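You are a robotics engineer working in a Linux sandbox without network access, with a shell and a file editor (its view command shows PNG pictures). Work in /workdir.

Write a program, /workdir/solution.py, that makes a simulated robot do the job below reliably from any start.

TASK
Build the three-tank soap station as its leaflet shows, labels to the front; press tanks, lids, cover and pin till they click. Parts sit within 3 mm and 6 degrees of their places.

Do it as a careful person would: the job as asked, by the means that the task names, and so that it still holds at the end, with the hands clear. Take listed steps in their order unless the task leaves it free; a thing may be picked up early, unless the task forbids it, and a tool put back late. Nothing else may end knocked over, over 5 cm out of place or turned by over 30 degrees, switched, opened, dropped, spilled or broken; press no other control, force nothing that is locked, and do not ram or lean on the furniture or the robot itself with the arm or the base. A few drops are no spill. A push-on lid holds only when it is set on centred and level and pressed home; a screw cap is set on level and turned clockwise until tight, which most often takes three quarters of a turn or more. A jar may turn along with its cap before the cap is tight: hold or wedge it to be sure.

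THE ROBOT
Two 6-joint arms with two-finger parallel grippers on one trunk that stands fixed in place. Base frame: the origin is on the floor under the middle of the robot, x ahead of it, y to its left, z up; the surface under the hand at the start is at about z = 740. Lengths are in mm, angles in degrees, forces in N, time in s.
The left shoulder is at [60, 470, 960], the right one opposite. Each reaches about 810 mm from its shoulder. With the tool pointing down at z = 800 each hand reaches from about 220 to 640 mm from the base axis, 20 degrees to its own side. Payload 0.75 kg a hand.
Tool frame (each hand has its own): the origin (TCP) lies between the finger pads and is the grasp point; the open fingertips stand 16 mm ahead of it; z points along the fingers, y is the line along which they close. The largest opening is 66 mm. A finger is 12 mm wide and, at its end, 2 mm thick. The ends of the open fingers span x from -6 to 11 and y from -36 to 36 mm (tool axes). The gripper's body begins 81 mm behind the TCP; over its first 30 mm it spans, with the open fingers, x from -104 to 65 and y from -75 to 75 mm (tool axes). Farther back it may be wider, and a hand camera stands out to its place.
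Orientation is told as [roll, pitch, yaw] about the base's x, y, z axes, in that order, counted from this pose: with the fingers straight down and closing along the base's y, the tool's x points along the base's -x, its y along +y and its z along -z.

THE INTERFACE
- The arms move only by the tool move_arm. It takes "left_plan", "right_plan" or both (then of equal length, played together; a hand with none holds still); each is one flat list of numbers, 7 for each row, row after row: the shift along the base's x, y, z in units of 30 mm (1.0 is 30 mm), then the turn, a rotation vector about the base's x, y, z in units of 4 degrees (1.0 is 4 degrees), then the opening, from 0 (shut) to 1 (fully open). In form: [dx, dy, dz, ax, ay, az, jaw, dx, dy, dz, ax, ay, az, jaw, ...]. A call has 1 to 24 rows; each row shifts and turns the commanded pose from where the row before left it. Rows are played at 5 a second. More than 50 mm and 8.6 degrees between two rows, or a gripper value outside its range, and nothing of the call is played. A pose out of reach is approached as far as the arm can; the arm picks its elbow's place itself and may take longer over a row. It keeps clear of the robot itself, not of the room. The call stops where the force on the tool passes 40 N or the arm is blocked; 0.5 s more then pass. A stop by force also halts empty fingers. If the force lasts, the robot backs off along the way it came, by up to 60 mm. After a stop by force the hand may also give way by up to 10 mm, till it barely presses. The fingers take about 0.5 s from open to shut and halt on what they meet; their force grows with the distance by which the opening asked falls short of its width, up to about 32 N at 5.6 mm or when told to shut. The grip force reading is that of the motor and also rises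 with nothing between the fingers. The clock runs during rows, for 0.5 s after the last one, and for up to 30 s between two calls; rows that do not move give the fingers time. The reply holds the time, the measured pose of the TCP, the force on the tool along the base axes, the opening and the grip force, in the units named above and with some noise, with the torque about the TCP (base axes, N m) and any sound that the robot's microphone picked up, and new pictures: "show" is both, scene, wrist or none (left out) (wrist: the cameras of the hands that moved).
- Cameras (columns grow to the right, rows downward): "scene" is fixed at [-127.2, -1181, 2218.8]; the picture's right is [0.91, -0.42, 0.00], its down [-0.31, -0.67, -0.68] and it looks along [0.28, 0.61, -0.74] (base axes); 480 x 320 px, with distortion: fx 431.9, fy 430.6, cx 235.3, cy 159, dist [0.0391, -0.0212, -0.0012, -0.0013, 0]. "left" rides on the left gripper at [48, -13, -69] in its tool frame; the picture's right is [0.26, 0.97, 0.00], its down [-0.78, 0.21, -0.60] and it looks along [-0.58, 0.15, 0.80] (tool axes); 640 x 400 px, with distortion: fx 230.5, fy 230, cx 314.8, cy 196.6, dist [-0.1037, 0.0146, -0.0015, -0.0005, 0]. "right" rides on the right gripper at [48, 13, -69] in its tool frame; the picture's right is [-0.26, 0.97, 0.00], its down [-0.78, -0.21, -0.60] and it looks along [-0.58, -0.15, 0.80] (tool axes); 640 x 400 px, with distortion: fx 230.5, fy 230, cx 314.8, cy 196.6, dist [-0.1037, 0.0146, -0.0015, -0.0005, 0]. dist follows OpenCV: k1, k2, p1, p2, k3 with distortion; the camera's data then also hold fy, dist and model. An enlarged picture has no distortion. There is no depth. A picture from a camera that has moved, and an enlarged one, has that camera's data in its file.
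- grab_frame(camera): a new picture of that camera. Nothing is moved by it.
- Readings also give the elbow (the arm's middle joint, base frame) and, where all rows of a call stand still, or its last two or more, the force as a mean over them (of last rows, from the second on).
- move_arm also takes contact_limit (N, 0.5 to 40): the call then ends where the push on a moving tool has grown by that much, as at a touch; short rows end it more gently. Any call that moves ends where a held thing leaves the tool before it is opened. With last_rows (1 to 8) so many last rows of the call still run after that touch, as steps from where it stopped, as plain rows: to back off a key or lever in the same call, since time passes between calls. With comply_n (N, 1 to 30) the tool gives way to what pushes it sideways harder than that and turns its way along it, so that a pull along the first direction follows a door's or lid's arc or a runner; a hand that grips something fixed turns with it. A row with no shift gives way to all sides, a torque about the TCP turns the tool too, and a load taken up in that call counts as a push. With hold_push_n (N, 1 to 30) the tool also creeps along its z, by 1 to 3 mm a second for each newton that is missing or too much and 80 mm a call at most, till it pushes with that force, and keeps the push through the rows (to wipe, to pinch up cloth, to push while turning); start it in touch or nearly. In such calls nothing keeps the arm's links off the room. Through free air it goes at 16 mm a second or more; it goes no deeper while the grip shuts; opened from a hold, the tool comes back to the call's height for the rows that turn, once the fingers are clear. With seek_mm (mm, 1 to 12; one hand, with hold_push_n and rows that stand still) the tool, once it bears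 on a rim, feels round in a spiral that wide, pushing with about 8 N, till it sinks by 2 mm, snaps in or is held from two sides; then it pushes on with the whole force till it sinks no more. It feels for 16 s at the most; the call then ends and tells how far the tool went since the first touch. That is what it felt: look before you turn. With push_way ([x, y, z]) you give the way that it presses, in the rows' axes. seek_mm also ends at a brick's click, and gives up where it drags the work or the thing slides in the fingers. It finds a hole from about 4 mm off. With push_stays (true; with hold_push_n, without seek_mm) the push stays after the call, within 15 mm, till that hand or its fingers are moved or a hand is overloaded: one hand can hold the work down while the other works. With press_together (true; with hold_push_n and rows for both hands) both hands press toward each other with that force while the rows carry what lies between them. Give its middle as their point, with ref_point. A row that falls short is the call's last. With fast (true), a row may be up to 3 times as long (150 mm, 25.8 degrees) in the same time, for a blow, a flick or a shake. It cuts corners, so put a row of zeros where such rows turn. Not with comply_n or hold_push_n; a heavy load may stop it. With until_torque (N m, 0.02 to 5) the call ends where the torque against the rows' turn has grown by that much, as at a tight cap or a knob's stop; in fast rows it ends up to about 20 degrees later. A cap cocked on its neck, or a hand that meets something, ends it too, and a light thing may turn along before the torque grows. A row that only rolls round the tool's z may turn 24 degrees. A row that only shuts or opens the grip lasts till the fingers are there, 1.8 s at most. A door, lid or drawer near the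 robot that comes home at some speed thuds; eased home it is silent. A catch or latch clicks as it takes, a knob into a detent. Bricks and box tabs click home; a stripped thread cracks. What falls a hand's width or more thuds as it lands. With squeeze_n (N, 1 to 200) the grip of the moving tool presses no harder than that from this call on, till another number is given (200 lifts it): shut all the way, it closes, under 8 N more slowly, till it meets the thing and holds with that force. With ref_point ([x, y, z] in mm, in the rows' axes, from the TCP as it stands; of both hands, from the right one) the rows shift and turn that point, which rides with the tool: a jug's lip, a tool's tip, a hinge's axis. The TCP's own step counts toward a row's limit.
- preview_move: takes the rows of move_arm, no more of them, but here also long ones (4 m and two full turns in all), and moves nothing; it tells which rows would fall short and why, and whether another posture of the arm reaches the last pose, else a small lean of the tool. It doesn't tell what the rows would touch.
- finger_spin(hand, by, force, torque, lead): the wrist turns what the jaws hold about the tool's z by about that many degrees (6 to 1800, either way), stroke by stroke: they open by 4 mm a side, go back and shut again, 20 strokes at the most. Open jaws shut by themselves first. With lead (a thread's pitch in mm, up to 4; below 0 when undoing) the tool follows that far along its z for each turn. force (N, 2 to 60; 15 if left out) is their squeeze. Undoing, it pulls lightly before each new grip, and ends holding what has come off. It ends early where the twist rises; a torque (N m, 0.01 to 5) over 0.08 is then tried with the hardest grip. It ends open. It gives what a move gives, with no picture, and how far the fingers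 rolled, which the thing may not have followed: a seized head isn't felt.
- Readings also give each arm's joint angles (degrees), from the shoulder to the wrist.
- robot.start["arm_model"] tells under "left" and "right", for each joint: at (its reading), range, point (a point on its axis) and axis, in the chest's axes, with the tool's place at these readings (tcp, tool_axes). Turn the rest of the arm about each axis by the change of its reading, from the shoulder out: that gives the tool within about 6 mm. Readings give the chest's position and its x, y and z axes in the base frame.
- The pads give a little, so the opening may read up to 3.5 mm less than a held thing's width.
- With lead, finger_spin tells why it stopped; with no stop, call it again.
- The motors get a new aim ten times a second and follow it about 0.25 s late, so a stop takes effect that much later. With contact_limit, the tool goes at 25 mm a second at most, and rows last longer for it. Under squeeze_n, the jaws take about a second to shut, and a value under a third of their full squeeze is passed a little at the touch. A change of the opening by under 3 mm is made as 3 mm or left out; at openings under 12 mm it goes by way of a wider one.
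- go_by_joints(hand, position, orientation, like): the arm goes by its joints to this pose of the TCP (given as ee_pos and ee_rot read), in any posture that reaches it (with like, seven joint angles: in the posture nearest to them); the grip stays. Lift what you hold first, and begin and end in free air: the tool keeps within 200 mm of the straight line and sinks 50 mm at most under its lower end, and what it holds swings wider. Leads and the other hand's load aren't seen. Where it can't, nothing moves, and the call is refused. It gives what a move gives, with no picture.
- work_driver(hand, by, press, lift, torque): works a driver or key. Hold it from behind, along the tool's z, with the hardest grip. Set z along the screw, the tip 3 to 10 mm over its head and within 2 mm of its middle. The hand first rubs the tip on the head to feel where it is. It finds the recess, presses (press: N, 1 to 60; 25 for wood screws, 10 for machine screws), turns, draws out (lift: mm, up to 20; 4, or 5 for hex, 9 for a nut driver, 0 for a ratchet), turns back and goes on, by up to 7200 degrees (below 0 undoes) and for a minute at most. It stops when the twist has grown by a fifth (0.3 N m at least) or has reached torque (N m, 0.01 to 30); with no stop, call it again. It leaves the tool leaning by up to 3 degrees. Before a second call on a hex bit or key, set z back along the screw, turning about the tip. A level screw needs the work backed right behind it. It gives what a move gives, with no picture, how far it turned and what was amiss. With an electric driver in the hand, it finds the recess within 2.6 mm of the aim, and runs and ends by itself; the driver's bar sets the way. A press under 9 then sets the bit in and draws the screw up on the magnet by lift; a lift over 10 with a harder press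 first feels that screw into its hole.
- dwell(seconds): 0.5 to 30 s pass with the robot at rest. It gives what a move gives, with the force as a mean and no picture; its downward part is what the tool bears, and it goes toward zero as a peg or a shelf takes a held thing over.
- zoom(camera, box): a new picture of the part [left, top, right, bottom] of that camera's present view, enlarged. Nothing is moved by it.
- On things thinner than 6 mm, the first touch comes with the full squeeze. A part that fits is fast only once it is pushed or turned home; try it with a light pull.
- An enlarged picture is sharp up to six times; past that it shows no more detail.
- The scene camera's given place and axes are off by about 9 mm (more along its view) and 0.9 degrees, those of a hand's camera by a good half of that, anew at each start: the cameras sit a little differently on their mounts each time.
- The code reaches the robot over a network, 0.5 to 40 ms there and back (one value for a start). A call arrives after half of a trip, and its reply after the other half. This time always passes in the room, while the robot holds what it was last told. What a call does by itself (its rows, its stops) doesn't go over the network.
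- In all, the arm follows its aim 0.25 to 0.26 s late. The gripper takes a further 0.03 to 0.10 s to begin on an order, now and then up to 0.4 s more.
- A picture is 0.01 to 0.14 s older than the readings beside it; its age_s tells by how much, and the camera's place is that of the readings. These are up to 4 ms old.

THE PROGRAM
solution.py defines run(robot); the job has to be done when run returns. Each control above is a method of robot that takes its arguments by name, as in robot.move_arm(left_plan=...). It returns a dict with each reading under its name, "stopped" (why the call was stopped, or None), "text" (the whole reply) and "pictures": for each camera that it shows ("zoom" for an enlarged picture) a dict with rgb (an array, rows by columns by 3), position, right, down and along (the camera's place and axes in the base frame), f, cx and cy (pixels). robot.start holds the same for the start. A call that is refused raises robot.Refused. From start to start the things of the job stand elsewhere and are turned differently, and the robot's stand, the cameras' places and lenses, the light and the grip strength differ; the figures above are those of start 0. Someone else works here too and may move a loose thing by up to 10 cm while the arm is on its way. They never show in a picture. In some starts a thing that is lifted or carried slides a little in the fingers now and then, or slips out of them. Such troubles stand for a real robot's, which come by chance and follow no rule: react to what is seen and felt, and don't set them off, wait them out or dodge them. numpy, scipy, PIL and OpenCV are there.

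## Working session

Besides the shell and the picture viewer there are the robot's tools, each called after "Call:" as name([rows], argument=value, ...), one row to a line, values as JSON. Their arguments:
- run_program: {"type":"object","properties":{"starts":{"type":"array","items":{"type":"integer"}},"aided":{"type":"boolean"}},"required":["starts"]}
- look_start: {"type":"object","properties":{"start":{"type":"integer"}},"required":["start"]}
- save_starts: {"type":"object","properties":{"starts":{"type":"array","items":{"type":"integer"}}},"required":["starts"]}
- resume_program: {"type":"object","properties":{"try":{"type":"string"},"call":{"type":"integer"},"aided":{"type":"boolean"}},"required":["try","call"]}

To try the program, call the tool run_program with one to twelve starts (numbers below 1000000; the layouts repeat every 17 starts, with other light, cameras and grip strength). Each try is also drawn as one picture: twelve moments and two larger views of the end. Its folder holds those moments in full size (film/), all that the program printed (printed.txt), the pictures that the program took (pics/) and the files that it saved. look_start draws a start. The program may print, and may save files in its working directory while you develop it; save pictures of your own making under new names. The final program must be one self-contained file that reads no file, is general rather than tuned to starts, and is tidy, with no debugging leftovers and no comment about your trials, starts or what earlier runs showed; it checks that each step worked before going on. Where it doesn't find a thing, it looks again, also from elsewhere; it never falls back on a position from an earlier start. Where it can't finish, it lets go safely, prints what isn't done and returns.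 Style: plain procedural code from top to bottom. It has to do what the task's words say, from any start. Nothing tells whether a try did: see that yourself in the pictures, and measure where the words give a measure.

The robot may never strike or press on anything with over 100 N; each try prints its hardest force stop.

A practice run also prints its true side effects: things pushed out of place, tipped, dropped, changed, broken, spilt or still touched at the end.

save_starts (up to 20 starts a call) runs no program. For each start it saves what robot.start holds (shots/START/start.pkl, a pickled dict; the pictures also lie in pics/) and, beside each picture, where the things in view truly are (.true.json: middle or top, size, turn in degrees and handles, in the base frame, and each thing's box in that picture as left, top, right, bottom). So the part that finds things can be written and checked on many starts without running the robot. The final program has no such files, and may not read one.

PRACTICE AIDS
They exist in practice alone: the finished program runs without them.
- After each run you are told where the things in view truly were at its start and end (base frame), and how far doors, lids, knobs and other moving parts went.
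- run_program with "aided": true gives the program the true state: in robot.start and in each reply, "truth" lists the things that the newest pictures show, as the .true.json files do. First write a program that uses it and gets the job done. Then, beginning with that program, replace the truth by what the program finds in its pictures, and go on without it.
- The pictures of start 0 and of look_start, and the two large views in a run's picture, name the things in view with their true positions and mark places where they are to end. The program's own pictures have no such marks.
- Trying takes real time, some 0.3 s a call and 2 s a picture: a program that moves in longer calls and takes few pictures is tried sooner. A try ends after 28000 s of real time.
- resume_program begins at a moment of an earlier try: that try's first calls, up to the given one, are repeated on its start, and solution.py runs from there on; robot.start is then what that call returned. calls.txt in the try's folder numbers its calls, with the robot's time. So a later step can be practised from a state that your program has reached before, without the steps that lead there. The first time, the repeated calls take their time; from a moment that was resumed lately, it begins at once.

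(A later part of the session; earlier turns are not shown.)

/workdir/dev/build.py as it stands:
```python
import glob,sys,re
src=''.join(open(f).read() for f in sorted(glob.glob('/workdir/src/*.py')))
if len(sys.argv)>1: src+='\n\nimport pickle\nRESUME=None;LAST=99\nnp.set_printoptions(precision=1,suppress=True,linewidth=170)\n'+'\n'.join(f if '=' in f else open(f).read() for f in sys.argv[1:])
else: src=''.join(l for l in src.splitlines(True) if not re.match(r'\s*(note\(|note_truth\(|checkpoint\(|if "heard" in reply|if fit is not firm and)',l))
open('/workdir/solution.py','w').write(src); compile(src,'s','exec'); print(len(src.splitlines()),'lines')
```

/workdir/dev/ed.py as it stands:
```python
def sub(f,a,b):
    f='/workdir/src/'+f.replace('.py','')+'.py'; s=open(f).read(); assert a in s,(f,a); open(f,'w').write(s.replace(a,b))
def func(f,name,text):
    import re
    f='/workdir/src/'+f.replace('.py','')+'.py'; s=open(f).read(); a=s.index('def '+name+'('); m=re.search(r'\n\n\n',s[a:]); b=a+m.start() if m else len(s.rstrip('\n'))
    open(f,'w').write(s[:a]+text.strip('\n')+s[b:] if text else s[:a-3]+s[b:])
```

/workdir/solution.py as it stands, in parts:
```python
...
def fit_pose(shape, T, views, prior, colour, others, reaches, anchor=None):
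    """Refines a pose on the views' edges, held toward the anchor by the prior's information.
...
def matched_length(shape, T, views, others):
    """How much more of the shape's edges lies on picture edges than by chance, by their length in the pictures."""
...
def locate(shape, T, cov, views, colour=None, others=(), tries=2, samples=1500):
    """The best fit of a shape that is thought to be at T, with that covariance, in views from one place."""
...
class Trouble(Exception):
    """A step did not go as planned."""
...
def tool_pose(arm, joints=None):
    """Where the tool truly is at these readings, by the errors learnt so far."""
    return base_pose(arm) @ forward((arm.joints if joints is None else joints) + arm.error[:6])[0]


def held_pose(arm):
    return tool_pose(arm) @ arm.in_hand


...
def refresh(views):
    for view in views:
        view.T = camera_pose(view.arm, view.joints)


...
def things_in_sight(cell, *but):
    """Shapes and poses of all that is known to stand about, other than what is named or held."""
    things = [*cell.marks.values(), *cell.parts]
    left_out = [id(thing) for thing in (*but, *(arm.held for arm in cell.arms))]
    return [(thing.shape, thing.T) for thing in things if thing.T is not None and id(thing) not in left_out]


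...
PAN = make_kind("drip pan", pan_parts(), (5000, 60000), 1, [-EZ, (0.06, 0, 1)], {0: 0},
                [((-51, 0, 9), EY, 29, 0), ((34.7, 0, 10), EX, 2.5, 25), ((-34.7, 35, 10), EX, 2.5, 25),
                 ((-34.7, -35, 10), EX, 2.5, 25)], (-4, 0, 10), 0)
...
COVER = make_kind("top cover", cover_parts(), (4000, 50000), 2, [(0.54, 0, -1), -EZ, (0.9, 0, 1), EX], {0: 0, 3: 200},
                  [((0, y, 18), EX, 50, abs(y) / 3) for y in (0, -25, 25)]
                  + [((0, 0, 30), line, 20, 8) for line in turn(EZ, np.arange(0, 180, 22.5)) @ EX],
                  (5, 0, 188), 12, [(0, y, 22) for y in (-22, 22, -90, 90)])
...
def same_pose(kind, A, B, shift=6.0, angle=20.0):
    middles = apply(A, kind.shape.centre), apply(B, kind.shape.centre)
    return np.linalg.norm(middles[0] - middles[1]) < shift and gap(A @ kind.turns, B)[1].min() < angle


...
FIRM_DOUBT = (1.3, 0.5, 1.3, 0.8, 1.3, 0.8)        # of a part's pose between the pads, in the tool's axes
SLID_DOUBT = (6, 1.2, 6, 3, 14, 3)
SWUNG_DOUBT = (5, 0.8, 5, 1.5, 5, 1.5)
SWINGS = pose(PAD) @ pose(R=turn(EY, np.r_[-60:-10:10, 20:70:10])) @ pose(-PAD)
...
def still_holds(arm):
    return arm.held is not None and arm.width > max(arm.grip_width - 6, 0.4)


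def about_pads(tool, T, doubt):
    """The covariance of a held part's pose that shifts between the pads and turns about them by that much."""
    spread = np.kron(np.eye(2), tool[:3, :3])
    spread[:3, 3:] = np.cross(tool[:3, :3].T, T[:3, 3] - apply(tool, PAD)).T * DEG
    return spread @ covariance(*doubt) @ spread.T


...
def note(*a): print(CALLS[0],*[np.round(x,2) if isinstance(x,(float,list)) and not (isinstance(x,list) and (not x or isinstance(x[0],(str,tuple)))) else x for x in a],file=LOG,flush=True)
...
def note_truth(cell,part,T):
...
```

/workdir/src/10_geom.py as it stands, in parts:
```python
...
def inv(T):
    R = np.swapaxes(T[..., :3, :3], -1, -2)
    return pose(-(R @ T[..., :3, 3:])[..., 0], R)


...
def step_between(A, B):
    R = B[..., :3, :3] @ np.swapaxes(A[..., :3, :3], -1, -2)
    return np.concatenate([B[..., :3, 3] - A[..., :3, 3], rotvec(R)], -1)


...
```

```bash
cd /workdir && sed -n 1,300p src/60_find.py
```

```text
# ----------------------------------------------------------------------------
# Finding the board, the stand and the parts
# ----------------------------------------------------------------------------

KIT = make_shape(stand_parts() + board_parts(), 5)
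LABEL = np.array([(-23.5, y, z) for y in range(-17, 18, 2) for z in range(44, 61, 2)])
TAB = np.array([(x, y, 10.0) for x in range(-58, -45, 2) for y in range(-10, 11, 2)])
GROUND = np.stack(np.meshgrid(np.arange(-230, 215, 4.0), np.arange(-560, 561, 4.0), [-3.0, 6, 20, 42],
                              indexing="ij"), -1)


def wake(robot):
    """Sets up the state, learns how the cameras sit and parks both arms."""
    middle = pose((500, 0, BOARD_Z))        # of the table: kept clear of till the kit is seen
    marks = {name: Record(shape=shape, outline=shape, T=middle) for name, shape in (("stand", STAND), ("board", BOARD))}
    cell = Record(robot=robot, arms=[make_arm(robot.start, hand) for hand in ("left", "right")], parts=make_parts(),
                  marks=marks, cov=covariance(*ARM_DOUBT, *ARM_DOUBT, *[0] * 6), reply=robot.start, heard="", clicks=0)
    for arm in cell.arms:
        sighted = sight_fingers(cell, arm_view(arm, robot.start["pictures"][arm.hand]))
        aim_by_joints(cell, arm, arm.parked)
        if not sighted:
            sight_fingers(cell, photograph(cell, arm))
    return cell


def search_kit(cell, view):
    """The best fit of board and stand anywhere on the table."""
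    fits = []
    for x, y in itertools.product((420, 500, 580), (-200, -120, -40, 40, 120)):
        T = pose((x, y, BOARD_Z))
        H = sensitivity(view, T)
        fits.append(locate(KIT, T, H @ cell.cov @ H.T + covariance(30, 30, 0.5, 0.1, 0.1, 3), [view], samples=4000))
    return max(fits, key=lambda fit: (fit.score - 0.3) * fit.count)


def find_kit(cell):
    """Looks down on the table from on high till board and stand are seen."""
    for y, arm in itertools.product((-40, 60, -140), cell.arms[::-1]):
        if not look_from(cell, arm, np.array([470, y, 800.0]), (-0.5, 0.35 * arm.side, 1), 420, cell.marks.values(), 0):
            continue
        view = photograph(cell, arm)
        fit = search_kit(cell, view)
        note("kit", fit.score, fit.count, fit.T[:3, 3])
        if fit.score > 0.42 and fit.count > 200:
            for mark in cell.marks.values():
                mark.T = pose((*fit.T[:2, 3], BOARD_Z), turn(EZ, rotvec(fit.T[:3, :3])[2]))
            cell.cov[36:, 36:] = np.tile(covariance(30, 30, 5), (2, 2)) + covariance(*(1.5, 1.5, 0.5) * 2)
            H = sensitivity(view, cell.marks["board"].T)
            H[:, MARK_SLOTS["board"]] = ON_PLANE
            learn(cell, H, H @ cell.cov @ H.T + UNMODELLED, cell.marks["board"].T, fit)
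            return
    raise Trouble("the stand is nowhere to be seen")


def find_stand(cell):
    """Looks down on the stand from on high, in case it has been moved."""
    stand, board = cell.marks["stand"], cell.marks["board"]
    for arm, slant in itertools.product(sorted(cell.arms, key=lambda arm: arm.held is not None), (-0.7, -0.2)):
        toward = (slant, 0.4 * arm.side, 1)
        if not look_from(cell, arm, apply(stand.T, (0, 0, 80)), toward, 340, [stand, *cell.parts], 0):
            continue
        views = [photograph(cell, arm)]
        sight_mark(cell, "board", views, blockers_for(cell, arm, board))
        loose = blockers_for(cell, arm, stand, *[part for part in cell.parts if part.fitted])
        fits = [locate(stand.outline, stand.T, covariance(8, 8, 1, 0.3, 0.3, 3), views, others=loose)]
        if fits[0].score < 0.42:
            fits += [locate(stand.outline, shifted(stand.T, (x, y, 0)), covariance(22, 22, 1, 0.3, 0.3, 10), views,
                            others=loose, samples=4000) for x in range(-90, 91, 45) for y in range(-90, 91, 45)]
        fit = max(fits, key=lambda fit: fit.worth)
        note("find stand", round(fits[0].score, 2), round(fit.score, 2), fit.count, step_between(stand.T, fit.T))
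        if fit.worth > 0.05 * fit.count + 25:
            move_mark(cell, "stand", stepped(stand.T, ON_PLANE @ ON_PLANE.T @ step_between(stand.T, fit.T)))
            doubt_mark(cell, "stand", 2.0, 0.7)
            sight_mark(cell, "stand", views, blockers_for(cell, arm, stand))
            return
    raise Trouble("the stand is not seen")


def silhouette(view, things, grow=0):
    """The pixels that things cover."""
    mask = np.zeros(view.size[::-1], np.uint8)
    for shape, T in things:
        for piece in shape.solids:
            pixels, depth = project(view, apply(T, piece.points))
            if np.sum(depth > 3) > 2:
                corners = np.clip(pixels[depth > 3], -9000, 9000).round().astype(np.int32)
                cv2.fillConvexPoly(mask, cv2.convexHull(corners), 1)
    return cv2.dilate(mask, np.ones((2 * grow + 1,) * 2, np.uint8)) > 0


def board_mask(cell, view):
    """The pixels whose lines of sight end on the board."""
    lines = rays(view, np.stack(np.meshgrid(*map(np.arange, view.size)), -1))
    reach = (BOARD_Z - view.T[2, 3]) / np.minimum(lines[..., 2:], -1e-3)
    ends = apply(inv(cell.marks["board"].T), view.T[:3, 3] + reach * lines)[..., :2]
    return np.all((ends > BOARD.low[:2] + 2) & (ends < BOARD.high[:2] - 2), -1)


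def finger_mask(view):
    return silhouette(view, [(finger, view.T @ T) for finger, T in view.fingers], 4)


def balance_colours(cell, views):
    """Learns a camera's colour cast from the brown of the board."""
    browns = [chroma(view.rgb)[board_mask(cell, view) & ~finger_mask(view) & (view.rgb[..., 1] > 50)] for view in views]
    views[0].arm.cast[:] = np.median(np.vstack(browns), axis=0) - (0.13, -0.135)
    for view in views:
        view.cache.clear()


def mark_odd(cell, view):
    """Adds to a view's colours where something grey, black or white stands out from board or table."""
    if "odd" in view.cache:
        return
    light = cv2.GaussianBlur(np.log(view.rgb[..., 1] + np.float32(10)), (0, 0), 1.0)
    table = cv2.morphologyEx(light, cv2.MORPH_CLOSE, np.ones((35, 35), np.uint8))
    busy = cv2.morphologyEx(light, cv2.MORPH_GRADIENT, np.ones((7, 7), np.uint8))
    on_board = board_mask(cell, view) | silhouette(view, [(HOLDERS, cell.marks["board"].T)])
    apart = cv2.erode(np.clip(2.5 * np.maximum(table - light, busy) - 0.5, 0, 1), np.ones((3, 3), np.uint8))
    view.cache["odd"] = colour_map(view, "grey") * np.where(on_board, 1, apart)


def likely_places(cell, views, colour, count):
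    """Where on the table the views agree on a colour that no known thing accounts for, with the patches' sizes."""
    points = apply(cell.marks["board"].T, GROUND.reshape(-1, 3))
    known = things_in_sight(cell, cell.marks["board"]) + [(HOLDERS, cell.marks["board"].T)] * (colour == "amber")
    total, seen = np.zeros((2, len(points)))
    for view in views:
        pixels, depth = project(view, points)
        inside = np.flatnonzero(in_picture(view, pixels, depth))
        x, y = np.round(pixels[inside]).astype(int).T
        clear = ~(finger_mask(view) | silhouette(view, known, 1))[y, x]
        total[inside] += clear * colour_map(view, colour)[y, x]
        seen[inside] += np.where(clear, 1, 0.1)
    share = (total / (seen + 0.7)).reshape(GROUND.shape[:3])
    flat, places = cv2.GaussianBlur(share.max(2), (0, 0), 1.5), []
    while len(places) < count and flat.max() > 0.33:
        peak = np.unravel_index(flat.argmax(), flat.shape)
        patches = cv2.connectedComponents((flat > 0.62 * flat[peak]).astype(np.uint8))[1]
        patch = patches == patches[peak]
        middle = GROUND[patch][:, 1].mean(0)
        if colour == "odd" and patch.sum() < 400:
            patch &= np.linalg.norm(GROUND[:, :, 1] - GROUND[peak][1], axis=-1) < 22
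            middle = GROUND[patch][:, 1].mean(0)
        spots = [middle, GROUND[peak][1]] if np.linalg.norm(middle - GROUND[peak][1]) > 15 else [middle]
        places += [(apply(cell.marks["board"].T, spot), 16 * patch.sum()) for spot in spots]
        count += len(spots) - 1
        flat[cv2.dilate(patch.astype(np.uint8), np.ones((7, 7), np.uint8)) > 0] = 0
    return places


def ways_to_lie(cell, kind, place):
    """The part's resting poses round a place, turned every way."""
    local = apply(inv(cell.marks["board"].T), place)[:2]
    inside = min(np.min(local - BOARD.low[:2]), np.min(BOARD.high[:2] - local))
    heights = [BOARD_Z + 1] * int(inside > -12) + [TABLE_Z] * int(inside < 8)
    poses = []
    for rest, height in itertools.product(kind.rests, heights):
        span = 360 / len(kind.turns) if abs(rest[2, 2]) > 0.99 else 360
        poses += list(pose((*place[:2], height), turn(EZ, np.arange(0, span, 18))) @ rest)
    return poses


def scaled(view, place, pixels_per_mm):
    """The view halved till it has about that scale at a place."""
    scale = view.K[0, 0] / np.linalg.norm(place - view.T[:3, 3])
    return halved(view, int(max(np.log2(scale / pixels_per_mm) + 0.5, 0)))


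def same_pose(kind, A, B, shift=6.0, angle=20.0):
    middles = apply(A, kind.shape.centre), apply(B, kind.shape.centre)
    return np.linalg.norm(middles[0] - middles[1]) < shift and gap(A @ kind.turns, B)[1].min() < angle


def rough_poses(kind, colour, guesses, views, others, reach, count):
    """The few of the guesses, shifted a little, whose outlines best match the views."""
    shifts = np.arange(-reach, reach + 1, reach / 5)
    steps = np.array([(x, y, 0, 0, 0, yaw) for x in shifts for y in shifts for yaw in (-6, 0, 6)])
    rated = []
    for T in guesses:
        middle = pose(apply(T, kind.shape.centre), T[:3, :3])
        scores = 0
        for view in views:
            edges = visible_edges(kind.sketch, T, view, others)
            edges.points = edges.points - kind.shape.centre
            scores = scores + (score_steps(edges, middle, steps, 2, colour, 50) - 0.15) * np.sqrt(edges.outer.sum())
        rated.append((scores.max(), stepped(middle, steps[scores.argmax()]) @ pose(-kind.shape.centre)))
    poses = []
    for _, T in sorted(rated, key=lambda entry: -entry[0]):
        if len(poses) < count and not any(same_pose(kind, T, other) for other in poses):
            poses.append(T)
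    return poses


def about_middle(kind, T, *sigmas):
    """The covariance of a pose whose middle shifts and turns by that much."""
    lever = np.eye(6)
    lever[:3, 3:] = np.cross(np.eye(3), T[:3, 3] - apply(T, kind.shape.centre)).T * DEG
    return lever @ covariance(*sigmas) @ lever.T


def telltale_worth(part, T, view, others):
    """Above zero where the view shows a tank's label or the pan's tab where this pose has it, below where not."""
    points = apply(T, TAB if part.kind is PAN else LABEL)
    pixels, depth = project(view, points)
    shown = in_picture(view, pixels, depth) & ~behind(view, points, others)
    x, y = np.round(pixels[shown]).astype(int).T
    if part.kind is PAN:
        return 150 * np.sum(colour_map(view, "odd")[y, x] - 0.5) / len(points)
    if part.kind is TANK and unit(view.T[:3, 3] - points[0]) @ -T[:3, 0] > 0.2:
        return 150 * np.sum(0.6 - colour_map(view, part.colour)[y, x]) / len(points)
    return 0.0


def weigh_pose(part, T, views, coarse, others):
    """Fits a part to several views, each of which may be a little off. The rank also counts label or tab."""
    kind, singles, telltale = part.kind, [], 0.0
    prior = np.linalg.inv(about_middle(kind, T, 5, 5, 2.5, 8, 8, 8))
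    T = fit_pose(kind.sketch, T, coarse, prior, part.colour, others, (6, 5, 4)).T
    prior = np.linalg.inv(about_middle(kind, T, 1, 1, 1, 1.5, 1.5, 1.5))
    for view, rough in zip(views, coarse):
        single = fit_pose(kind.sketch, T, [rough], prior, part.colour, others, (4,))
        if view is not rough:
            fine = scaled(view, apply(T, kind.shape.centre), 2.8)
            single = fit_pose(kind.shape, single.matched, [fine], prior, part.colour, others, (6, 4), T)
        telltale += telltale_worth(part, single.T, rough, others)
        singles.append(single)
    counts, worth = np.array([single.count + 1 for single in singles]), sum(single.worth for single in singles)
    middle = stepped(T, counts @ step_between(T, np.array([single.T for single in singles])) / counts.sum())
    return Record(T=middle, worth=worth, rank=worth + min(telltale, 2 * max(worth, 0)), count=counts.sum(),
                  score=counts @ [single.score for single in singles] / counts.sum())


def weigh_poses(cell, part, place, views, reach, count):
    """Fits of the ways in which a part may lie at a place, the best first."""
    kind, others = part.kind, things_in_sight(cell, part)
    coarse = [scaled(view, place, 1.0) for view in views]
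    for view in coarse if part.colour is None else ():
        mark_odd(cell, view)
    guesses = ways_to_lie(cell, kind, place) + ([] if part.T is None else [part.T])
    fits = [weigh_pose(part, T, views, coarse, others)
            for T in rough_poses(kind, part.colour or "odd", guesses, coarse[-3:], others, reach, count)]
    best, middle = max(fits, key=lambda fit: fit.rank).T, pose(kind.shape.centre * (kind is TANK))
    for axis in {PAN.name: [EZ], TANK.name: [EX, EY, EZ]}.get(kind.name, []):
        other_way = best @ middle @ pose(R=turn(axis, 180)) @ inv(middle)
        if kind is PAN or not any(same_pose(kind, fit.T, other_way, 2, 4) for fit in fits):
            fits.append(weigh_pose(part, other_way, views, coarse, others))
    return sorted(fits, key=lambda fit: -fit.rank)


def guess_part(cell, part, place, views):
    """How well, and in what pose, a part would account for a patch in the clearest of the wide views."""
    others = things_in_sight(cell, part)
    probes = place + np.array(list(itertools.product((-15, 15), (-15, 15), (5, 25))))

    def clearness(view):
        shown = in_picture(view, *project(view, probes)) & ~behind(view, probes, others)
        return shown.sum() / (150 + np.linalg.norm(place - view.T[:3, 3]))

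    return weigh_poses(cell, part, place, sorted(views, key=clearness)[-4:], 10 + part.shape.radius / 6, 5)[0]


def misses_near(part, place):
    """How often the part has been looked at in vain there."""
    return sum(np.linalg.norm(miss - place) < 30 for miss in part.misses)


def find_parts(cell, views):
    """Gives the parts that have no pose the patches that suit them best.
    Returns the likeliest places of those that stay without."""
    leads = []
    refresh(views)
    for family in (("green",), ("blue",), ("amber", "orange"), ("red",), (None,)):
        fits = {}
        for view in views:
            view.cache.clear()
            if family[0] is None:
                mark_odd(cell, view)
        while missing := {p.kind.name: p for p in cell.parts if p.T is None and p.colour in family}:
            offers = []
            places = likely_places(cell, views, family[0] or "odd", 3 if family[0] else 7)
            for (place, area), (name, part) in itertools.product(places, missing.items()):
                if part.kind.area[0] < area < part.kind.area[1]:
                    key = next((k for k in fits if k[0] == name and np.linalg.norm(k[1:] - place) < 7), (name, *place))
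                    if key not in fits:
                        fits[key] = guess_part(cell, part, place, views)
                        note(part.name, place, area, round(fits[key].score, 2), round(fits[key].worth), fits[key].count, round(tilt_of(fits[key].T)))
                    merit = fits[key].rank / np.sqrt(fits[key].count) - 0.5 * misses_near(part, place)
                    offers.append((merit, part, key))
            offers.sort(key=lambda offer: -offer[0])
            if not offers or offers[0][0] < 0.3:
                leads += [np.array(key[1:]) for _, _, key in offers[:3]]
                break
            _, part, key = offers[0]
            part.T, part.sure, fits[key].rank = fits[key].T, False, 0
    return leads
```

```bash
cd /workdir && python3 - <<'E'
exec(open('dev/ed.py').read())
func('80_work','sight_load','''
def sight_load(cell, arm, views):
    """Measures how the part sits in the hand: about as it was gripped, unless it has plainly slid or swung round.
    Tells whether it was seen there."""
    part, tool = arm.held, tool_pose(arm, views[0].joints)
    if not still_holds(arm):
        raise Trouble(f"the {part.name} has slipped out of the fingers")
    T, others = tool @ arm.gripped, things_in_sight(cell)
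    firm_cov = about_pads(tool, T, FIRM_DOUBT)
    refresh(views)

    def fit_near(guess, doubt):
        return locate(part.shape, guess, about_pads(tool, guess, doubt), views, part.tint, others, 3)

    def outweighs(fit, rival, margin):
        return fit.worth > max(rival.worth, 0) + margin * fit.count + 2

    def length(fit):
        by_light = fit_pose(part.shape, fit.matched, views, np.linalg.inv(firm_cov), None, others, (4,))
        return matched_length(part.shape, by_light.matched, views, others)

    def seen(fit):
        return fit.worth >= 0.06 * fit.count and fit.count >= 30

    firm, slid = fit_near(T, FIRM_DOUBT), fit_near(T, SLID_DOUBT)
    change, has_slid = step_between(T, slid.T), outweighs(slid, firm, 0.06)
    if same_pose(part.kind, firm.matched, slid.matched, 2, 4):
        has_slid |= change @ np.linalg.solve(firm_cov + slid.cov, change) > 14
    elif has_slid:
        has_slid = length(slid) > length(firm)
    note("load", part.name, round(firm.score, 2), firm.count, step_between(arm.gripped, inv(tool) @ firm.T), round(slid.score, 2), step_between(arm.gripped, inv(tool) @ slid.T), "SLID" * int(has_slid))
    fit = slid if has_slid else firm
    if (has_slid or not seen(fit)) and part.kind not in (PAN, COVER):
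        swung = [fit_near(guess, SWUNG_DOUBT) for guess in tool @ SWINGS @ arm.gripped]
        fit = max([fit] + [other for other in swung if outweighs(other, fit, 0.1)], key=length)
        if fit is not firm and fit is not slid: note("SWUNG", round(fit.score, 2), fit.count, step_between(arm.gripped, inv(tool) @ fit.T))
    if not seen(fit):
        return False
    arm.in_hand = inv(tool) @ fit.T
    note_truth(cell, part, held_pose(arm))
    if fit is not firm:
        arm.gripped = arm.in_hand
    return True
''')
E
grep -n "class Record\|Record =" -A6 src/10_geom.py | head -20; grep -h SWUNG runs/05*/log.txt runs/04[5-9]*/log.txt 2>/dev/null | head -20; python3 dev/build.py && python3 dev/lint.py && cp solution.py dev/solution_final_d.py
```

```text
80 SWUNG 0.5 988 [28.3 -0.3 17.3  0.1 37.9 -0.3]
84 SWUNG 0.46 103 [20.1  1.9 30.7 -0.3 39.2 -0.1]
2607 lines
```

```bash
cd /workdir && sed -n 1,40p src/10_geom.py; grep -n "Record" src/10_geom.py | head
```

```text
"""Builds the three-tank soap station in its leaflet's order: drip pan, pumps, push plates, tanks, lids,
top cover, lock pin. Things are found by fitting their edges to the pictures of the hand cameras, and the same
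pictures tell how the arms err. Each part is checked in the hand and again in its seat."""

import contextlib
import functools
import itertools
from types import SimpleNamespace as Record

import cv2
import numpy as np
from scipy.spatial import ConvexHull
from scipy.spatial.transform import Rotation

# ----------------------------------------------------------------------------
# Rigid poses (4 x 4, mm) and small steps (3 shifts in mm, 3 turns in degrees)
# ----------------------------------------------------------------------------

DEG = np.pi / 180
EX, EY, EZ = np.eye(3)


def unit(v):
    return v / np.maximum(np.linalg.norm(v, axis=-1, keepdims=True), 1e-9)


def turn(axis, degrees):
    """Rotation matrices; like the helpers below, it also takes stacks."""
    vector = np.asarray(axis, float) * (np.asarray(degrees, float)[..., None] * DEG)
    return Rotation.from_rotvec(vector.reshape(-1, 3)).as_matrix().reshape(*vector.shape, 3)


def rotvec(R):
    return Rotation.from_matrix(R.reshape(-1, 3, 3)).as_rotvec().reshape(R.shape[:-1]) / DEG


def pose(position=(0, 0, 0), R=np.eye(3)):
    T = np.zeros((*np.broadcast_shapes(np.shape(position)[:-1], R.shape[:-2]), 4, 4))
    T[..., :3, :3], T[..., :3, 3], T[..., 3, 3] = R, position, 1
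    return T
8:from types import SimpleNamespace as Record
101:    return Record(points=points, planes=planes, edges=edges, bevel=bevel, triangles=points[hull.simplices],
127:    return Record(points=np.array(points, float), planes=None, edges=edges, bevel=0.0)
137:    return Record(flat=np.vstack(blocks), starts=np.cumsum([0] + [len(b) for b in blocks[:-1]]))
164:    return Record(points=points[keep], tangent=unit(b - a)[keep], n1=n1[keep], n2=n2[keep],
```

Call:
run_program(starts=[87,88,89,90,91])

```text
start 87: the program ran to its end; ended at 1519 s after 1004 calls; force stops 0; side effects: none; picture: runs/053_start87/film.png
truly, at the start (base frame, mm): drip pan middle [559.0, 240.0, 758.0], turned -90.0 degrees; pump unit middle [345.0, 305.0, 778.0], turned -90.0 degrees; green push plate middle [433.0, 150.0, 772.0], turned -90.0 degrees; pump unit middle [395.0, 235.0, 776.0], turned 69.0 degrees; orange push plate middle [433.0, 310.0, 772.0], turned -90.0 degrees; pump unit middle [477.0, 225.0, 776.0], turned 94.0 degrees; blue push plate middle [348.0, 366.0, 768.0], turned -176.0 degrees; soap tank middle [605.0, -440.0, 773.0], turned -178.0 degrees; soap lid middle [475.0, -330.0, 758.0], turned -90.0 degrees; lotion tank middle [590.0, -240.0, 799.0], turned -90.0 degrees; lotion lid middle [527.0, -432.0, 758.0], turned -161.0 degrees; gel tank middle [590.0, -330.0, 799.0], turned -90.0 degrees; gel lid middle [324.0, -114.0, 758.0], turned 53.0 degrees; top cover middle [365.0, -330.0, 772.0], turned -90.0 degrees; lock pin middle [295.0, -302.0, 748.0], turned 33.0 degrees; tank stand middle [495.0, -50.0, 850.0], turned -90.0 degrees
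truly, at the end (base frame, mm): drip pan middle [480.0, -49.0, 768.0], turned -90.0 degrees; green push plate middle [464.0, 11.0, 818.0], turned -90.0 degrees; orange push plate middle [463.0, -49.0, 818.0], turned -90.0 degrees; blue push plate middle [464.0, -109.0, 818.0], turned -90.0 degrees; soap tank middle [501.0, 10.0, 881.0], turned -90.0 degrees; soap lid middle [501.0, 10.0, 933.0], turned -90.0 degrees; lotion tank middle [501.0, -50.0, 881.0], turned -90.0 degrees; lotion lid middle [501.0, -50.0, 933.0], turned 90.0 degrees; gel tank middle [501.0, -110.0, 881.0], turned -90.0 degrees; gel lid middle [501.0, -110.0, 933.0], turned -90.0 degrees; top cover middle [501.0, -50.0, 956.0], turned 90.0 degrees; lock pin middle [501.0, -50.0, 982.0], turned 89.0 degrees
The soap station is built.

start 88: the program ran to its end; ended at 2545 s after 1429 calls; force stops 0; side effects: none; picture: runs/053_start88/film.png
truly, at the start (base frame, mm): drip pan middle [609.0, 290.0, 758.0], turned -90.0 degrees; pump unit middle [436.0, 357.0, 776.0], turned 126.0 degrees; green push plate middle [542.0, 159.0, 768.0], turned -79.0 degrees; pump unit middle [449.0, 295.0, 776.0], turned 178.0 degrees; orange push plate middle [483.0, 360.0, 772.0], turned -90.0 degrees; pump unit middle [457.0, 220.0, 763.0], turned -124.0 degrees; blue push plate middle [370.0, 403.0, 768.0], turned -148.0 degrees; soap tank middle [640.0, -370.0, 799.0], turned -90.0 degrees; soap lid middle [534.0, -271.0, 758.0], turned -40.0 degrees; lotion tank middle [628.0, -168.0, 773.0], turned 76.0 degrees; lotion lid middle [519.0, -386.0, 758.0], turned 151.0 degrees; gel tank middle [640.0, -280.0, 799.0], turned -90.0 degrees; gel lid middle [490.0, -165.0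, 758.0], turned 34.0 degrees; top cover middle [415.0, -280.0, 772.0], turned -90.0 degrees; lock pin middle [440.0, 115.0, 756.0], turned 52.0 degrees; tank stand middle [545.0, 0.0, 850.0], turned -90.0 degrees
truly, at the end (base frame, mm): drip pan middle [530.0, -2.0, 768.0], turned -90.0 degrees; green push plate middle [514.0, 59.0, 818.0], turned -90.0 degrees; orange push plate middle [514.0, 0.0, 818.0], turned -90.0 degrees; blue push plate middle [514.0, -61.0, 818.0], turned -90.0 degrees; soap tank middle [551.0, 60.0, 881.0], turned -90.0 degrees; soap lid middle [551.0, 60.0, 933.0], turned -90.0 degrees; lotion tank middle [551.0, 0.0, 881.0], turned -90.0 degrees; lotion lid middle [551.0, 0.0, 933.0], turned 90.0 degrees; gel tank middle [551.0, -60.0, 881.0], turned -89.0 degrees; gel lid middle [551.0, -60.0, 933.0], turned 90.0 degrees; top cover middle [551.0, 0.0, 956.0], turned -90.0 degrees; lock pin middle [551.0, 0.0, 981.0], turned 90.0 degrees
no grip takes the lotion tank to its seat
the stand is not seen where it was
the right arm cannot go straight there
the stand is not seen where it was
the right arm stopped: stopped in row 6 (right hand): the held thing left the tool; the commanded pose is now the measured one
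the left arm stopped: stopped in row 6 (left hand): the held thing left the tool; the commanded pose is now the measured one
The soap station is built.

start 89: the program ran to its end; ended at 1827 s after 1114 calls; force stops 0; side effects: none; picture: runs/053_start89/film.png
truly, at the start (base frame, mm): drip pan middle [559.0, 140.0, 758.0], turned -90.0 degrees; pump unit middle [345.0, 205.0, 778.0], turned -90.0 degrees; green push plate middle [472.0, 36.0, 760.0], turned 126.0 degrees; pump unit middle [345.0, 130.0, 778.0], turned -90.0 degrees; orange push plate middle [474.0, 168.0, 768.0], turned 82.0 degrees; pump unit middle [407.0, 138.0, 776.0], turned -59.0 degrees; blue push plate middle [401.0, 289.0, 750.0], turned 75.0 degrees; soap tank middle [590.0, -520.0, 799.0], turned -90.0 degrees; soap lid middle [475.0, -430.0, 758.0], turned -90.0 degrees; lotion tank middle [575.0, -315.0, 773.0], turned -58.0 degrees; lotion lid middle [468.0, -500.0, 758.0], turned 12.0 degrees; gel tank middle [590.0, -430.0, 799.0], turned -90.0 degrees; gel lid middle [299.0, -148.0, 755.0], turned 100.0 degrees; top cover middle [370.0, -456.0, 772.0], turned -78.0 degrees; lock pin middle [375.0, -209.0, 756.0], turned 45.0 degrees; tank stand middle [495.0, -150.0, 850.0], turned -90.0 degrees
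truly, at the end (base frame, mm): drip pan middle [480.0, -149.0, 768.0], turned -90.0 degrees; green push plate middle [463.0, -90.0, 818.0], turned -90.0 degrees; orange push plate middle [463.0, -150.0, 818.0], turned -90.0 degrees; blue push plate middle [463.0, -210.0, 818.0], turned -90.0 degrees; soap tank middle [500.0, -90.0, 881.0], turned -90.0 degrees; soap lid middle [500.0, -90.0, 933.0], turned -90.0 degrees; lotion tank middle [500.0, -150.0, 881.0], turned -90.0 degrees; lotion lid middle [500.0, -150.0, 933.0], turned -90.0 degrees; gel tank middle [500.0, -210.0, 881.0], turned -90.0 degrees; gel lid middle [500.0, -210.0, 933.0], turned 90.0 degrees; top cover middle [500.0, -150.0, 956.0], turned -90.0 degrees; lock pin middle [500.0, -150.0, 981.0], turned 90.0 degrees
The soap station is built.

start 90: the program ran to its end; ended at 1701 s after 1149 calls; force stops 0; side effects: none; picture: runs/053_start90/film.png
truly, at the start (base frame, mm): drip pan middle [559.0, 240.0, 758.0], turned -90.0 degrees; pump unit middle [396.0, 251.0, 776.0], turned -96.0 degrees; green push plate middle [469.0, 154.0, 768.0], turned -69.0 degrees; pump unit middle [345.0, 230.0, 778.0], turned -90.0 degrees; orange push plate middle [472.0, 265.0, 768.0], turned -87.0 degrees; pump unit middle [403.0, 334.0, 776.0], turned 24.0 degrees; blue push plate middle [392.0, 153.0, 768.0], turned 121.0 degrees; soap tank middle [605.0, -464.0, 773.0], turned 34.0 degrees; soap lid middle [504.0, -328.0, 758.0], turned 160.0 degrees; lotion tank middle [613.0, -243.0, 773.0], turned -36.0 degrees; lotion lid middle [531.0, -421.0, 758.0], turned 89.0 degrees; gel tank middle [590.0, -330.0, 799.0], turned -90.0 degrees; gel lid middle [369.0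, -36.0, 758.0], turned -93.0 degrees; top cover middle [365.0, -330.0, 772.0], turned -90.0 degrees; lock pin middle [372.0, 65.0, 756.0], turned -59.0 degrees; tank stand middle [495.0, -50.0, 850.0], turned -90.0 degrees
truly, at the end (base frame, mm): drip pan middle [480.0, -50.0, 768.0], turned -90.0 degrees; green push plate middle [463.0, 11.0, 818.0], turned -90.0 degrees; orange push plate middle [463.0, -50.0, 818.0], turned -90.0 degrees; blue push plate middle [463.0, -109.0, 818.0], turned -90.0 degrees; soap tank middle [500.0, 11.0, 881.0], turned -90.0 degrees; soap lid middle [500.0, 11.0, 933.0], turned -90.0 degrees; lotion tank middle [500.0, -49.0, 881.0], turned -90.0 degrees; lotion lid middle [500.0, -49.0, 933.0], turned 90.0 degrees; gel tank middle [500.0, -109.0, 881.0], turned -90.0 degrees; gel lid middle [500.0, -109.0, 933.0], turned -90.0 degrees; top cover middle [500.0, -49.0, 956.0], turned -90.0 degrees; lock pin middle [500.0, -49.0, 982.0], turned 89.0 degrees
something has been moved
The soap station is built.

start 91: the program ran to its end; ended at 2056 s after 1296 calls; force stops 0; side effects: none; picture: runs/053_start91/film.png
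truly, at the start (base frame, mm): drip pan middle [473.0, 187.0, 758.0], turned 89.0 degrees; pump unit middle [295.0, 255.0, 778.0], turned -90.0 degrees; green push plate middle [408.0, 54.0, 768.0], turned -104.0 degrees; pump unit middle [295.0, 180.0, 778.0], turned -90.0 degrees; orange push plate middle [383.0, 260.0, 772.0], turned -90.0 degrees; pump unit middle [354.0, 126.0, 776.0], turned -156.0 degrees; blue push plate middle [486.0, 372.0, 750.0], turned -22.0 degrees; soap tank middle [546.0, -520.0, 773.0], turned 67.0 degrees; soap lid middle [441.0, -398.0, 758.0], turned -118.0 degrees; lotion tank middle [540.0, -290.0, 799.0], turned -90.0 degrees; lotion lid middle [445.0, -487.0, 758.0], turned 34.0 degrees; gel tank middle [540.0, -380.0, 799.0], turned -90.0 degrees; gel lid middle [305.0, -107.0, 758.0], turned -65.0 degrees; top cover middle [315.0, -380.0, 772.0], turned -90.0 degrees; lock pin middle [425.0, -306.0, 756.0], turned -50.0 degrees; tank stand middle [445.0, -100.0, 850.0], turned -90.0 degrees
truly, at the end (base frame, mm): drip pan middle [431.0, -99.0, 768.0], turned -90.0 degrees; pump unit middle [451.0, -39.0, 822.0], turned 34.0 degrees; green push plate middle [414.0, -39.0, 818.0], turned -90.0 degrees; pump unit middle [451.0, -99.0, 822.0], turned 170.0 degrees; orange push plate middle [414.0, -99.0, 818.0], turned -90.0 degrees; pump unit middle [451.0, -159.0, 822.0], turned 79.0 degrees; blue push plate middle [414.0, -159.0, 818.0], turned -90.0 degrees; soap tank middle [451.0, -39.0, 881.0], turned -90.0 degrees; soap lid middle [451.0, -39.0, 933.0], turned 90.0 degrees; lotion tank middle [451.0, -99.0, 881.0], turned -90.0 degrees; lotion lid middle [451.0, -99.0, 933.0], turned -90.0 degrees; gel tank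 middle [451.0, -159.0, 881.0], turned -90.0 degrees; gel lid middle [451.0, -159.0, 933.0], turned -90.0 degrees; top cover middle [451.0, -99.0, 956.0], turned 90.0 degrees; lock pin middle [452.0, -99.0, 982.0], turned 90.0 degrees
the orange push plate does not lie as it did
the orange push plate is not where it seemed to be
the stand is not seen where it was
the right arm stopped: stopped in row 4 (right hand): the held thing left the tool; the commanded pose is now the measured one
the gel tank does not sit in its place
The soap station is built.
```

Call:
run_program(starts=[92,93,94,95,96])

```text
start 92: the program ran to its end; ended at 1723 s after 1062 calls; force stops 0; side effects: none; picture: runs/054_start92/film.png
truly, at the start (base frame, mm): drip pan middle [516.0, 358.0, 758.0], turned -83.0 degrees; pump unit middle [384.0, 296.0, 776.0], turned -19.0 degrees; green push plate middle [461.0, 121.0, 769.0], turned 24.0 degrees; pump unit middle [384.0, 244.0, 776.0], turned -117.0 degrees; orange push plate middle [433.0, 310.0, 772.0], turned -90.0 degrees; pump unit middle [512.0, 185.0, 776.0], turned 21.0 degrees; blue push plate middle [627.0, 215.0, 768.0], turned -64.0 degrees; soap tank middle [590.0, -420.0, 799.0], turned -90.0 degrees; soap lid middle [524.0, -344.0, 758.0], turned 173.0 degrees; lotion tank middle [577.0, -246.0, 773.0], turned 20.0 degrees; lotion lid middle [449.0, -332.0, 758.0], turned -70.0 degrees; gel tank middle [590.0, -330.0, 799.0], turned -90.0 degrees; gel lid middle [385.0, -102.0, 758.0], turned 168.0 degrees; top cover middle [365.0, -330.0, 772.0], turned -90.0 degrees; lock pin middle [413.0, -219.0, 756.0], turned 89.0 degrees; tank stand middle [495.0, -50.0, 850.0], turned -90.0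 degrees
truly, at the end (base frame, mm): drip pan middle [479.0, -51.0, 768.0], turned -90.0 degrees; pump unit middle [500.0, 10.0, 822.0], turned 96.0 degrees; green push plate middle [463.0, 10.0, 818.0], turned -90.0 degrees; pump unit middle [500.0, -110.0, 822.0], turned 141.0 degrees; orange push plate middle [463.0, -49.0, 818.0], turned -90.0 degrees; pump unit middle [500.0, -50.0, 822.0], turned -25.0 degrees; blue push plate middle [463.0, -110.0, 818.0], turned -90.0 degrees; soap tank middle [500.0, 10.0, 881.0], turned -90.0 degrees; soap lid middle [500.0, 10.0, 933.0], turned -90.0 degrees; lotion tank middle [500.0, -50.0, 881.0], turned -90.0 degrees; lotion lid middle [500.0, -50.0, 933.0], turned -90.0 degrees; gel tank middle [500.0, -110.0, 881.0], turned -90.0 degrees; gel lid middle [500.0, -110.0, 933.0], turned -90.0 degrees; top cover middle [500.0, -50.0, 956.0], turned 90.0 degrees; lock pin middle [500.0, -50.0, 981.0], turned 89.0 degrees
the green push plate does not lie as it did
The soap station is built.

start 93: the program ran to its end; ended at 1741 s after 1103 calls; force stops 1, the hardest at 40 N; side effects: none; picture: runs/054_start93/film.png
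truly, at the start (base frame, mm): drip pan middle [508.0, 290.0, 758.0], turned -90.0 degrees; pump unit middle [295.0, 355.0, 778.0], turned -90.0 degrees; green push plate middle [423.0, 185.0, 760.0], turned 124.0 degrees; pump unit middle [295.0, 280.0, 778.0], turned -90.0 degrees; orange push plate middle [415.0, 369.0, 768.0], turned 129.0 degrees; pump unit middle [419.0, 279.0, 776.0], turned 82.0 degrees; blue push plate middle [445.0, 424.0, 758.0], turned -174.0 degrees; soap tank middle [540.0, -370.0, 799.0], turned -90.0 degrees; soap lid middle [425.0, -280.0, 758.0], turned -90.0 degrees; lotion tank middle [540.0, -190.0, 799.0], turned -90.0 degrees; lotion lid middle [413.0, -388.0, 758.0], turned -64.0 degrees; gel tank middle [540.0, -280.0, 799.0], turned -90.0 degrees; gel lid middle [288.0, -64.0, 758.0], turned 49.0 degrees; top cover middle [315.0, -280.0, 772.0], turned -90.0 degrees; lock pin middle [446.0, -162.0, 756.0], turned -28.0 degrees; tank stand middle [445.0, 0.0, 850.0], turned -90.0 degrees
truly, at the end (base frame, mm): drip pan middle [429.0, 0.0, 768.0], turned -90.0 degrees; green push plate middle [413.0, 60.0, 818.0], turned -90.0 degrees; orange push plate middle [413.0, 0.0, 818.0], turned -90.0 degrees; blue push plate middle [413.0, -60.0, 818.0], turned -90.0 degrees; soap tank middle [450.0, 60.0, 881.0], turned -90.0 degrees; soap lid middle [450.0, 60.0, 933.0], turned -90.0 degrees; lotion tank middle [450.0, 0.0, 881.0], turned -90.0 degrees; lotion lid middle [450.0, 0.0, 933.0], turned -90.0 degrees; gel tank middle [450.0, -60.0, 881.0], turned -90.0 degrees; gel lid middle [450.0, -60.0, 933.0], turned -90.0 degrees; top cover middle [450.0, 0.0, 956.0], turned 90.0 degrees; lock pin middle [449.0, 0.0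, 981.0], turned 90.0 degrees
the green push plate does not lie as it did
the left arm stopped: stopped in row 7 (left hand): the held thing left the tool; the commanded pose is now the measured one
something has been moved
something has been moved
the right arm stopped: stopped in row 4 (right hand): the held thing left the tool; the commanded pose is now the measured one
the right arm stopped: stopped in row 2 (right hand): the force on the tool passed its limit at 40 N (the readings are from after the stop); the commanded pose is now the measured one
The soap station is built.

start 94: the program ran to its end; ended at 1797 s after 1211 calls; force stops 1, the hardest at 40 N; side effects: none; picture: runs/054_start94/film.png
truly, at the start (base frame, mm): drip pan middle [609.0, 240.0, 758.0], turned -90.0 degrees; pump unit middle [450.0, 291.0, 776.0], turned 49.0 degrees; green push plate middle [475.0, 101.0, 768.0], turned -15.0 degrees; pump unit middle [395.0, 230.0, 778.0], turned -90.0 degrees; orange push plate middle [515.0, 318.0, 768.0], turned 52.0 degrees; pump unit middle [383.0, 352.0, 776.0], turned -44.0 degrees; blue push plate middle [524.0, 168.0, 768.0], turned 16.0 degrees; soap tank middle [640.0, -420.0, 799.0], turned -90.0 degrees; soap lid middle [525.0, -330.0, 758.0], turned -90.0 degrees; lotion tank middle [624.0, -195.0, 773.0], turned -3.0 degrees; lotion lid middle [559.0, -412.0, 758.0], turned -170.0 degrees; gel tank middle [640.0, -330.0, 799.0], turned -90.0 degrees; gel lid middle [356.0, -344.0, 758.0], turned -101.0 degrees; top cover middle [445.0, -416.0, 768.0], turned -87.0 degrees; lock pin middle [562.0, -182.0, 756.0], turned 172.0 degrees; tank stand middle [545.0, -50.0, 850.0], turned -90.0 degrees
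truly, at the end (base frame, mm): drip pan middle [530.0, -49.0, 768.0], turned -90.0 degrees; pump unit middle [551.0, -109.0, 822.0], turned 161.0 degrees; green push plate middle [514.0, 10.0, 818.0], turned -90.0 degrees; pump unit middle [551.0, -49.0, 822.0], turned 0.0 degrees; orange push plate middle [514.0, -49.0, 818.0], turned -90.0 degrees; pump unit middle [551.0, 10.0, 822.0], turned 61.0 degrees; blue push plate middle [514.0, -110.0, 818.0], turned -90.0 degrees; soap tank middle [551.0, 11.0, 881.0], turned -90.0 degrees; soap lid middle [551.0, 11.0, 933.0], turned -90.0 degrees; lotion tank middle [551.0, -49.0, 881.0], turned -90.0 degrees; lotion lid middle [551.0, -49.0, 933.0], turned 90.0 degrees; gel tank middle [551.0, -109.0, 881.0], turned -89.0 degrees; gel lid middle [551.0, -109.0, 933.0], turned 90.0 degrees; top cover middle [551.0, -49.0, 956.0], turned -90.0 degrees; lock pin middle [551.0, -49.0, 982.0], turned 90.0 degrees
something has been moved
the gel tank does not sit in its place
the right arm stopped: stopped in row 2 (right hand): the force on the tool passed its limit at 40 N (the readings are from after the stop); the commanded pose is now the measured one
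The soap station is built.

start 95: the program ran to its end; ended at 1808 s after 1225 calls; force stops 1, the hardest at 40 N; side effects: none; picture: runs/054_start95/film.png
truly, at the start (base frame, mm): drip pan middle [570.0, 121.0, 758.0], turned 102.0 degrees; pump unit middle [382.0, 183.0, 776.0], turned -40.0 degrees; green push plate middle [417.0, 7.0, 770.0], turned 18.0 degrees; pump unit middle [345.0, 130.0, 778.0], turned -90.0 degrees; orange push plate middle [466.0, 187.0, 768.0], turned 142.0 degrees; pump unit middle [345.0, 55.0, 778.0], turned -90.0 degrees; blue push plate middle [445.0, 325.0, 750.0], turned 19.0 degrees; soap tank middle [590.0, -520.0, 799.0], turned -90.0 degrees; soap lid middle [489.0, -448.0, 758.0], turned 64.0 degrees; lotion tank middle [590.0, -340.0, 799.0], turned -90.0 degrees; lotion lid middle [475.0, -520.0, 758.0], turned -90.0 degrees; gel tank middle [590.0, -430.0, 799.0], turned -90.0 degrees; gel lid middle [485.0, -355.0, 758.0], turned -46.0 degrees; top cover middle [365.0, -430.0, 772.0], turned -90.0 degrees; lock pin middle [315.0, -144.0, 756.0], turned -11.0 degrees; tank stand middle [495.0, -150.0, 850.0], turned -90.0 degrees
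truly, at the end (base frame, mm): drip pan middle [487.0, -150.0, 768.0], turned -88.0 degrees; pump unit middle [510.0, -209.0, 822.0], turned -99.0 degrees; green push plate middle [468.0, -90.0, 818.0], turned -88.0 degrees; pump unit middle [508.0, -149.0, 822.0], turned -132.0 degrees; orange push plate middle [471.0, -150.0, 818.0], turned -88.0 degrees; pump unit middle [506.0, -89.0, 822.0], turned -61.0 degrees; blue push plate middle [473.0, -210.0, 818.0], turned -88.0 degrees; soap tank middle [505.0, -89.0, 881.0], turned -87.0 degrees; soap lid middle [505.0, -89.0, 933.0], turned 93.0 degrees; lotion tank middle [508.0, -149.0, 881.0], turned -88.0 degrees; lotion lid middle [508.0, -149.0, 933.0], turned -88.0 degrees; gel tank middle [510.0, -209.0, 881.0], turned -88.0 degrees; gel lid middle [510.0, -209.0, 933.0], turned -88.0 degrees; top cover middle [508.0, -149.0, 956.0], turned 92.0 degrees; lock pin middle [508.0, -149.0, 981.0], turned 93.0 degrees
the green push plate does not lie as it did
the right arm stopped: stopped in row 2 (right hand): the force on the tool passed its limit at 40 N (the readings are from after the stop); the commanded pose is now the measured one
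this grip does not bring the blue push plate to its seat
the lock pin is not where it seemed to be
The soap station is built.

start 96: the program ran to its end; ended at 2073 s after 1266 calls; force stops 2, the hardest at 42 N; side effects: none; picture: runs/054_start96/film.png
truly, at the start (base frame, mm): drip pan middle [509.0, 190.0, 758.0], turned -90.0 degrees; pump unit middle [295.0, 255.0, 778.0], turned -90.0 degrees; green push plate middle [457.0, 55.0, 768.0], turned -79.0 degrees; pump unit middle [295.0, 180.0, 778.0], turned -90.0 degrees; orange push plate middle [436.0, 213.0, 768.0], turned -84.0 degrees; pump unit middle [295.0, 105.0, 778.0], turned -90.0 degrees; blue push plate middle [409.0, 370.0, 750.0], turned 18.0 degrees; soap tank middle [524.0, -506.0, 773.0], turned -139.0 degrees; soap lid middle [425.0, -380.0, 758.0], turned -90.0 degrees; lotion tank middle [521.0, -267.0, 773.0], turned -117.0 degrees; lotion lid middle [445.0, -486.0, 758.0], turned 74.0 degrees; gel tank middle [540.0, -380.0, 799.0], turned -90.0 degrees; gel lid middle [358.0, -178.0, 758.0], turned 179.0 degrees; top cover middle [315.0, -380.0, 772.0], turned -90.0 degrees; lock pin middle [299.0, 20.0, 756.0], turned 117.0 degrees; tank stand middle [445.0, -100.0, 850.0], turned -90.0 degrees
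truly, at the end (base frame, mm): drip pan middle [430.0, -99.0, 768.0], turned -90.0 degrees; green push plate middle [413.0, -40.0, 818.0], turned -90.0 degrees; orange push plate middle [413.0, -100.0, 818.0], turned -90.0 degrees; blue push plate middle [413.0, -160.0, 818.0], turned -90.0 degrees; soap tank middle [450.0, -40.0, 881.0], turned -90.0 degrees; soap lid middle [450.0, -40.0, 933.0], turned -90.0 degrees; lotion tank middle [450.0, -100.0, 881.0], turned -90.0 degrees; lotion lid middle [450.0, -100.0, 933.0], turned -90.0 degrees; gel tank middle [450.0, -160.0, 881.0], turned -90.0 degrees; gel lid middle [450.0, -160.0, 933.0], turned -90.0 degrees; top cover middle [450.0, -100.0, 956.0], turned 90.0 degrees; lock pin middle [450.0, -100.0, 981.0], turned 90.0 degrees
the left arm stopped: stopped in row 11 (left hand): the held thing left the tool; the commanded pose is now the measured one
the fingers missed the lotion tank
the lotion tank is not where it seemed to be
the right arm stopped: stopped in row 5 (right hand): the held thing left the tool; the commanded pose is now the measured one
the right arm stopped: stopped in row 2 (right hand): the force on the tool passed its limit at 41 N (the readings are from after the stop); the commanded pose is now the measured one
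the right arm stopped: stopped in row 2 (right hand): the force on the tool passed its limit at 42 N (the readings are from after the stop); the commanded pose is now the measured one
The soap station is built.
```

```bash
cd /workdir && cat dev/endpics.py && ls runs/053_start87 && python3 dev/endpics.py runs/053_start8[789] runs/053_start9[01]
```

```text
import sys,glob,os,cv2,numpy as np
ims=[]
for run in sys.argv[1:]:
    fs=sorted(glob.glob(run+'/pics/*.png'),key=lambda f:int(os.path.basename(f).split('_')[0]))
    wide=[f for f in fs if 'zoom' not in f]
    end=sorted(glob.glob(run+'/film/*.png'))[-1]
    for f in [end,wide[-3],wide[-1]]:
        im=cv2.resize((255*(cv2.imread(f)/255.)**.75).astype(np.uint8),(560,350),interpolation=cv2.INTER_AREA)
        cv2.putText(im,os.path.basename(run)+' '+os.path.basename(f)[:-4],(5,20),0,.55,(0,0,255),2); ims.append(im)
cv2.imwrite('/workdir/dev/m.png',np.vstack([np.hstack(ims[i:i+3]) for i in range(0,len(ims),3)]))
calls.txt
film
film.png
pics
printed.txt
solution.py
```

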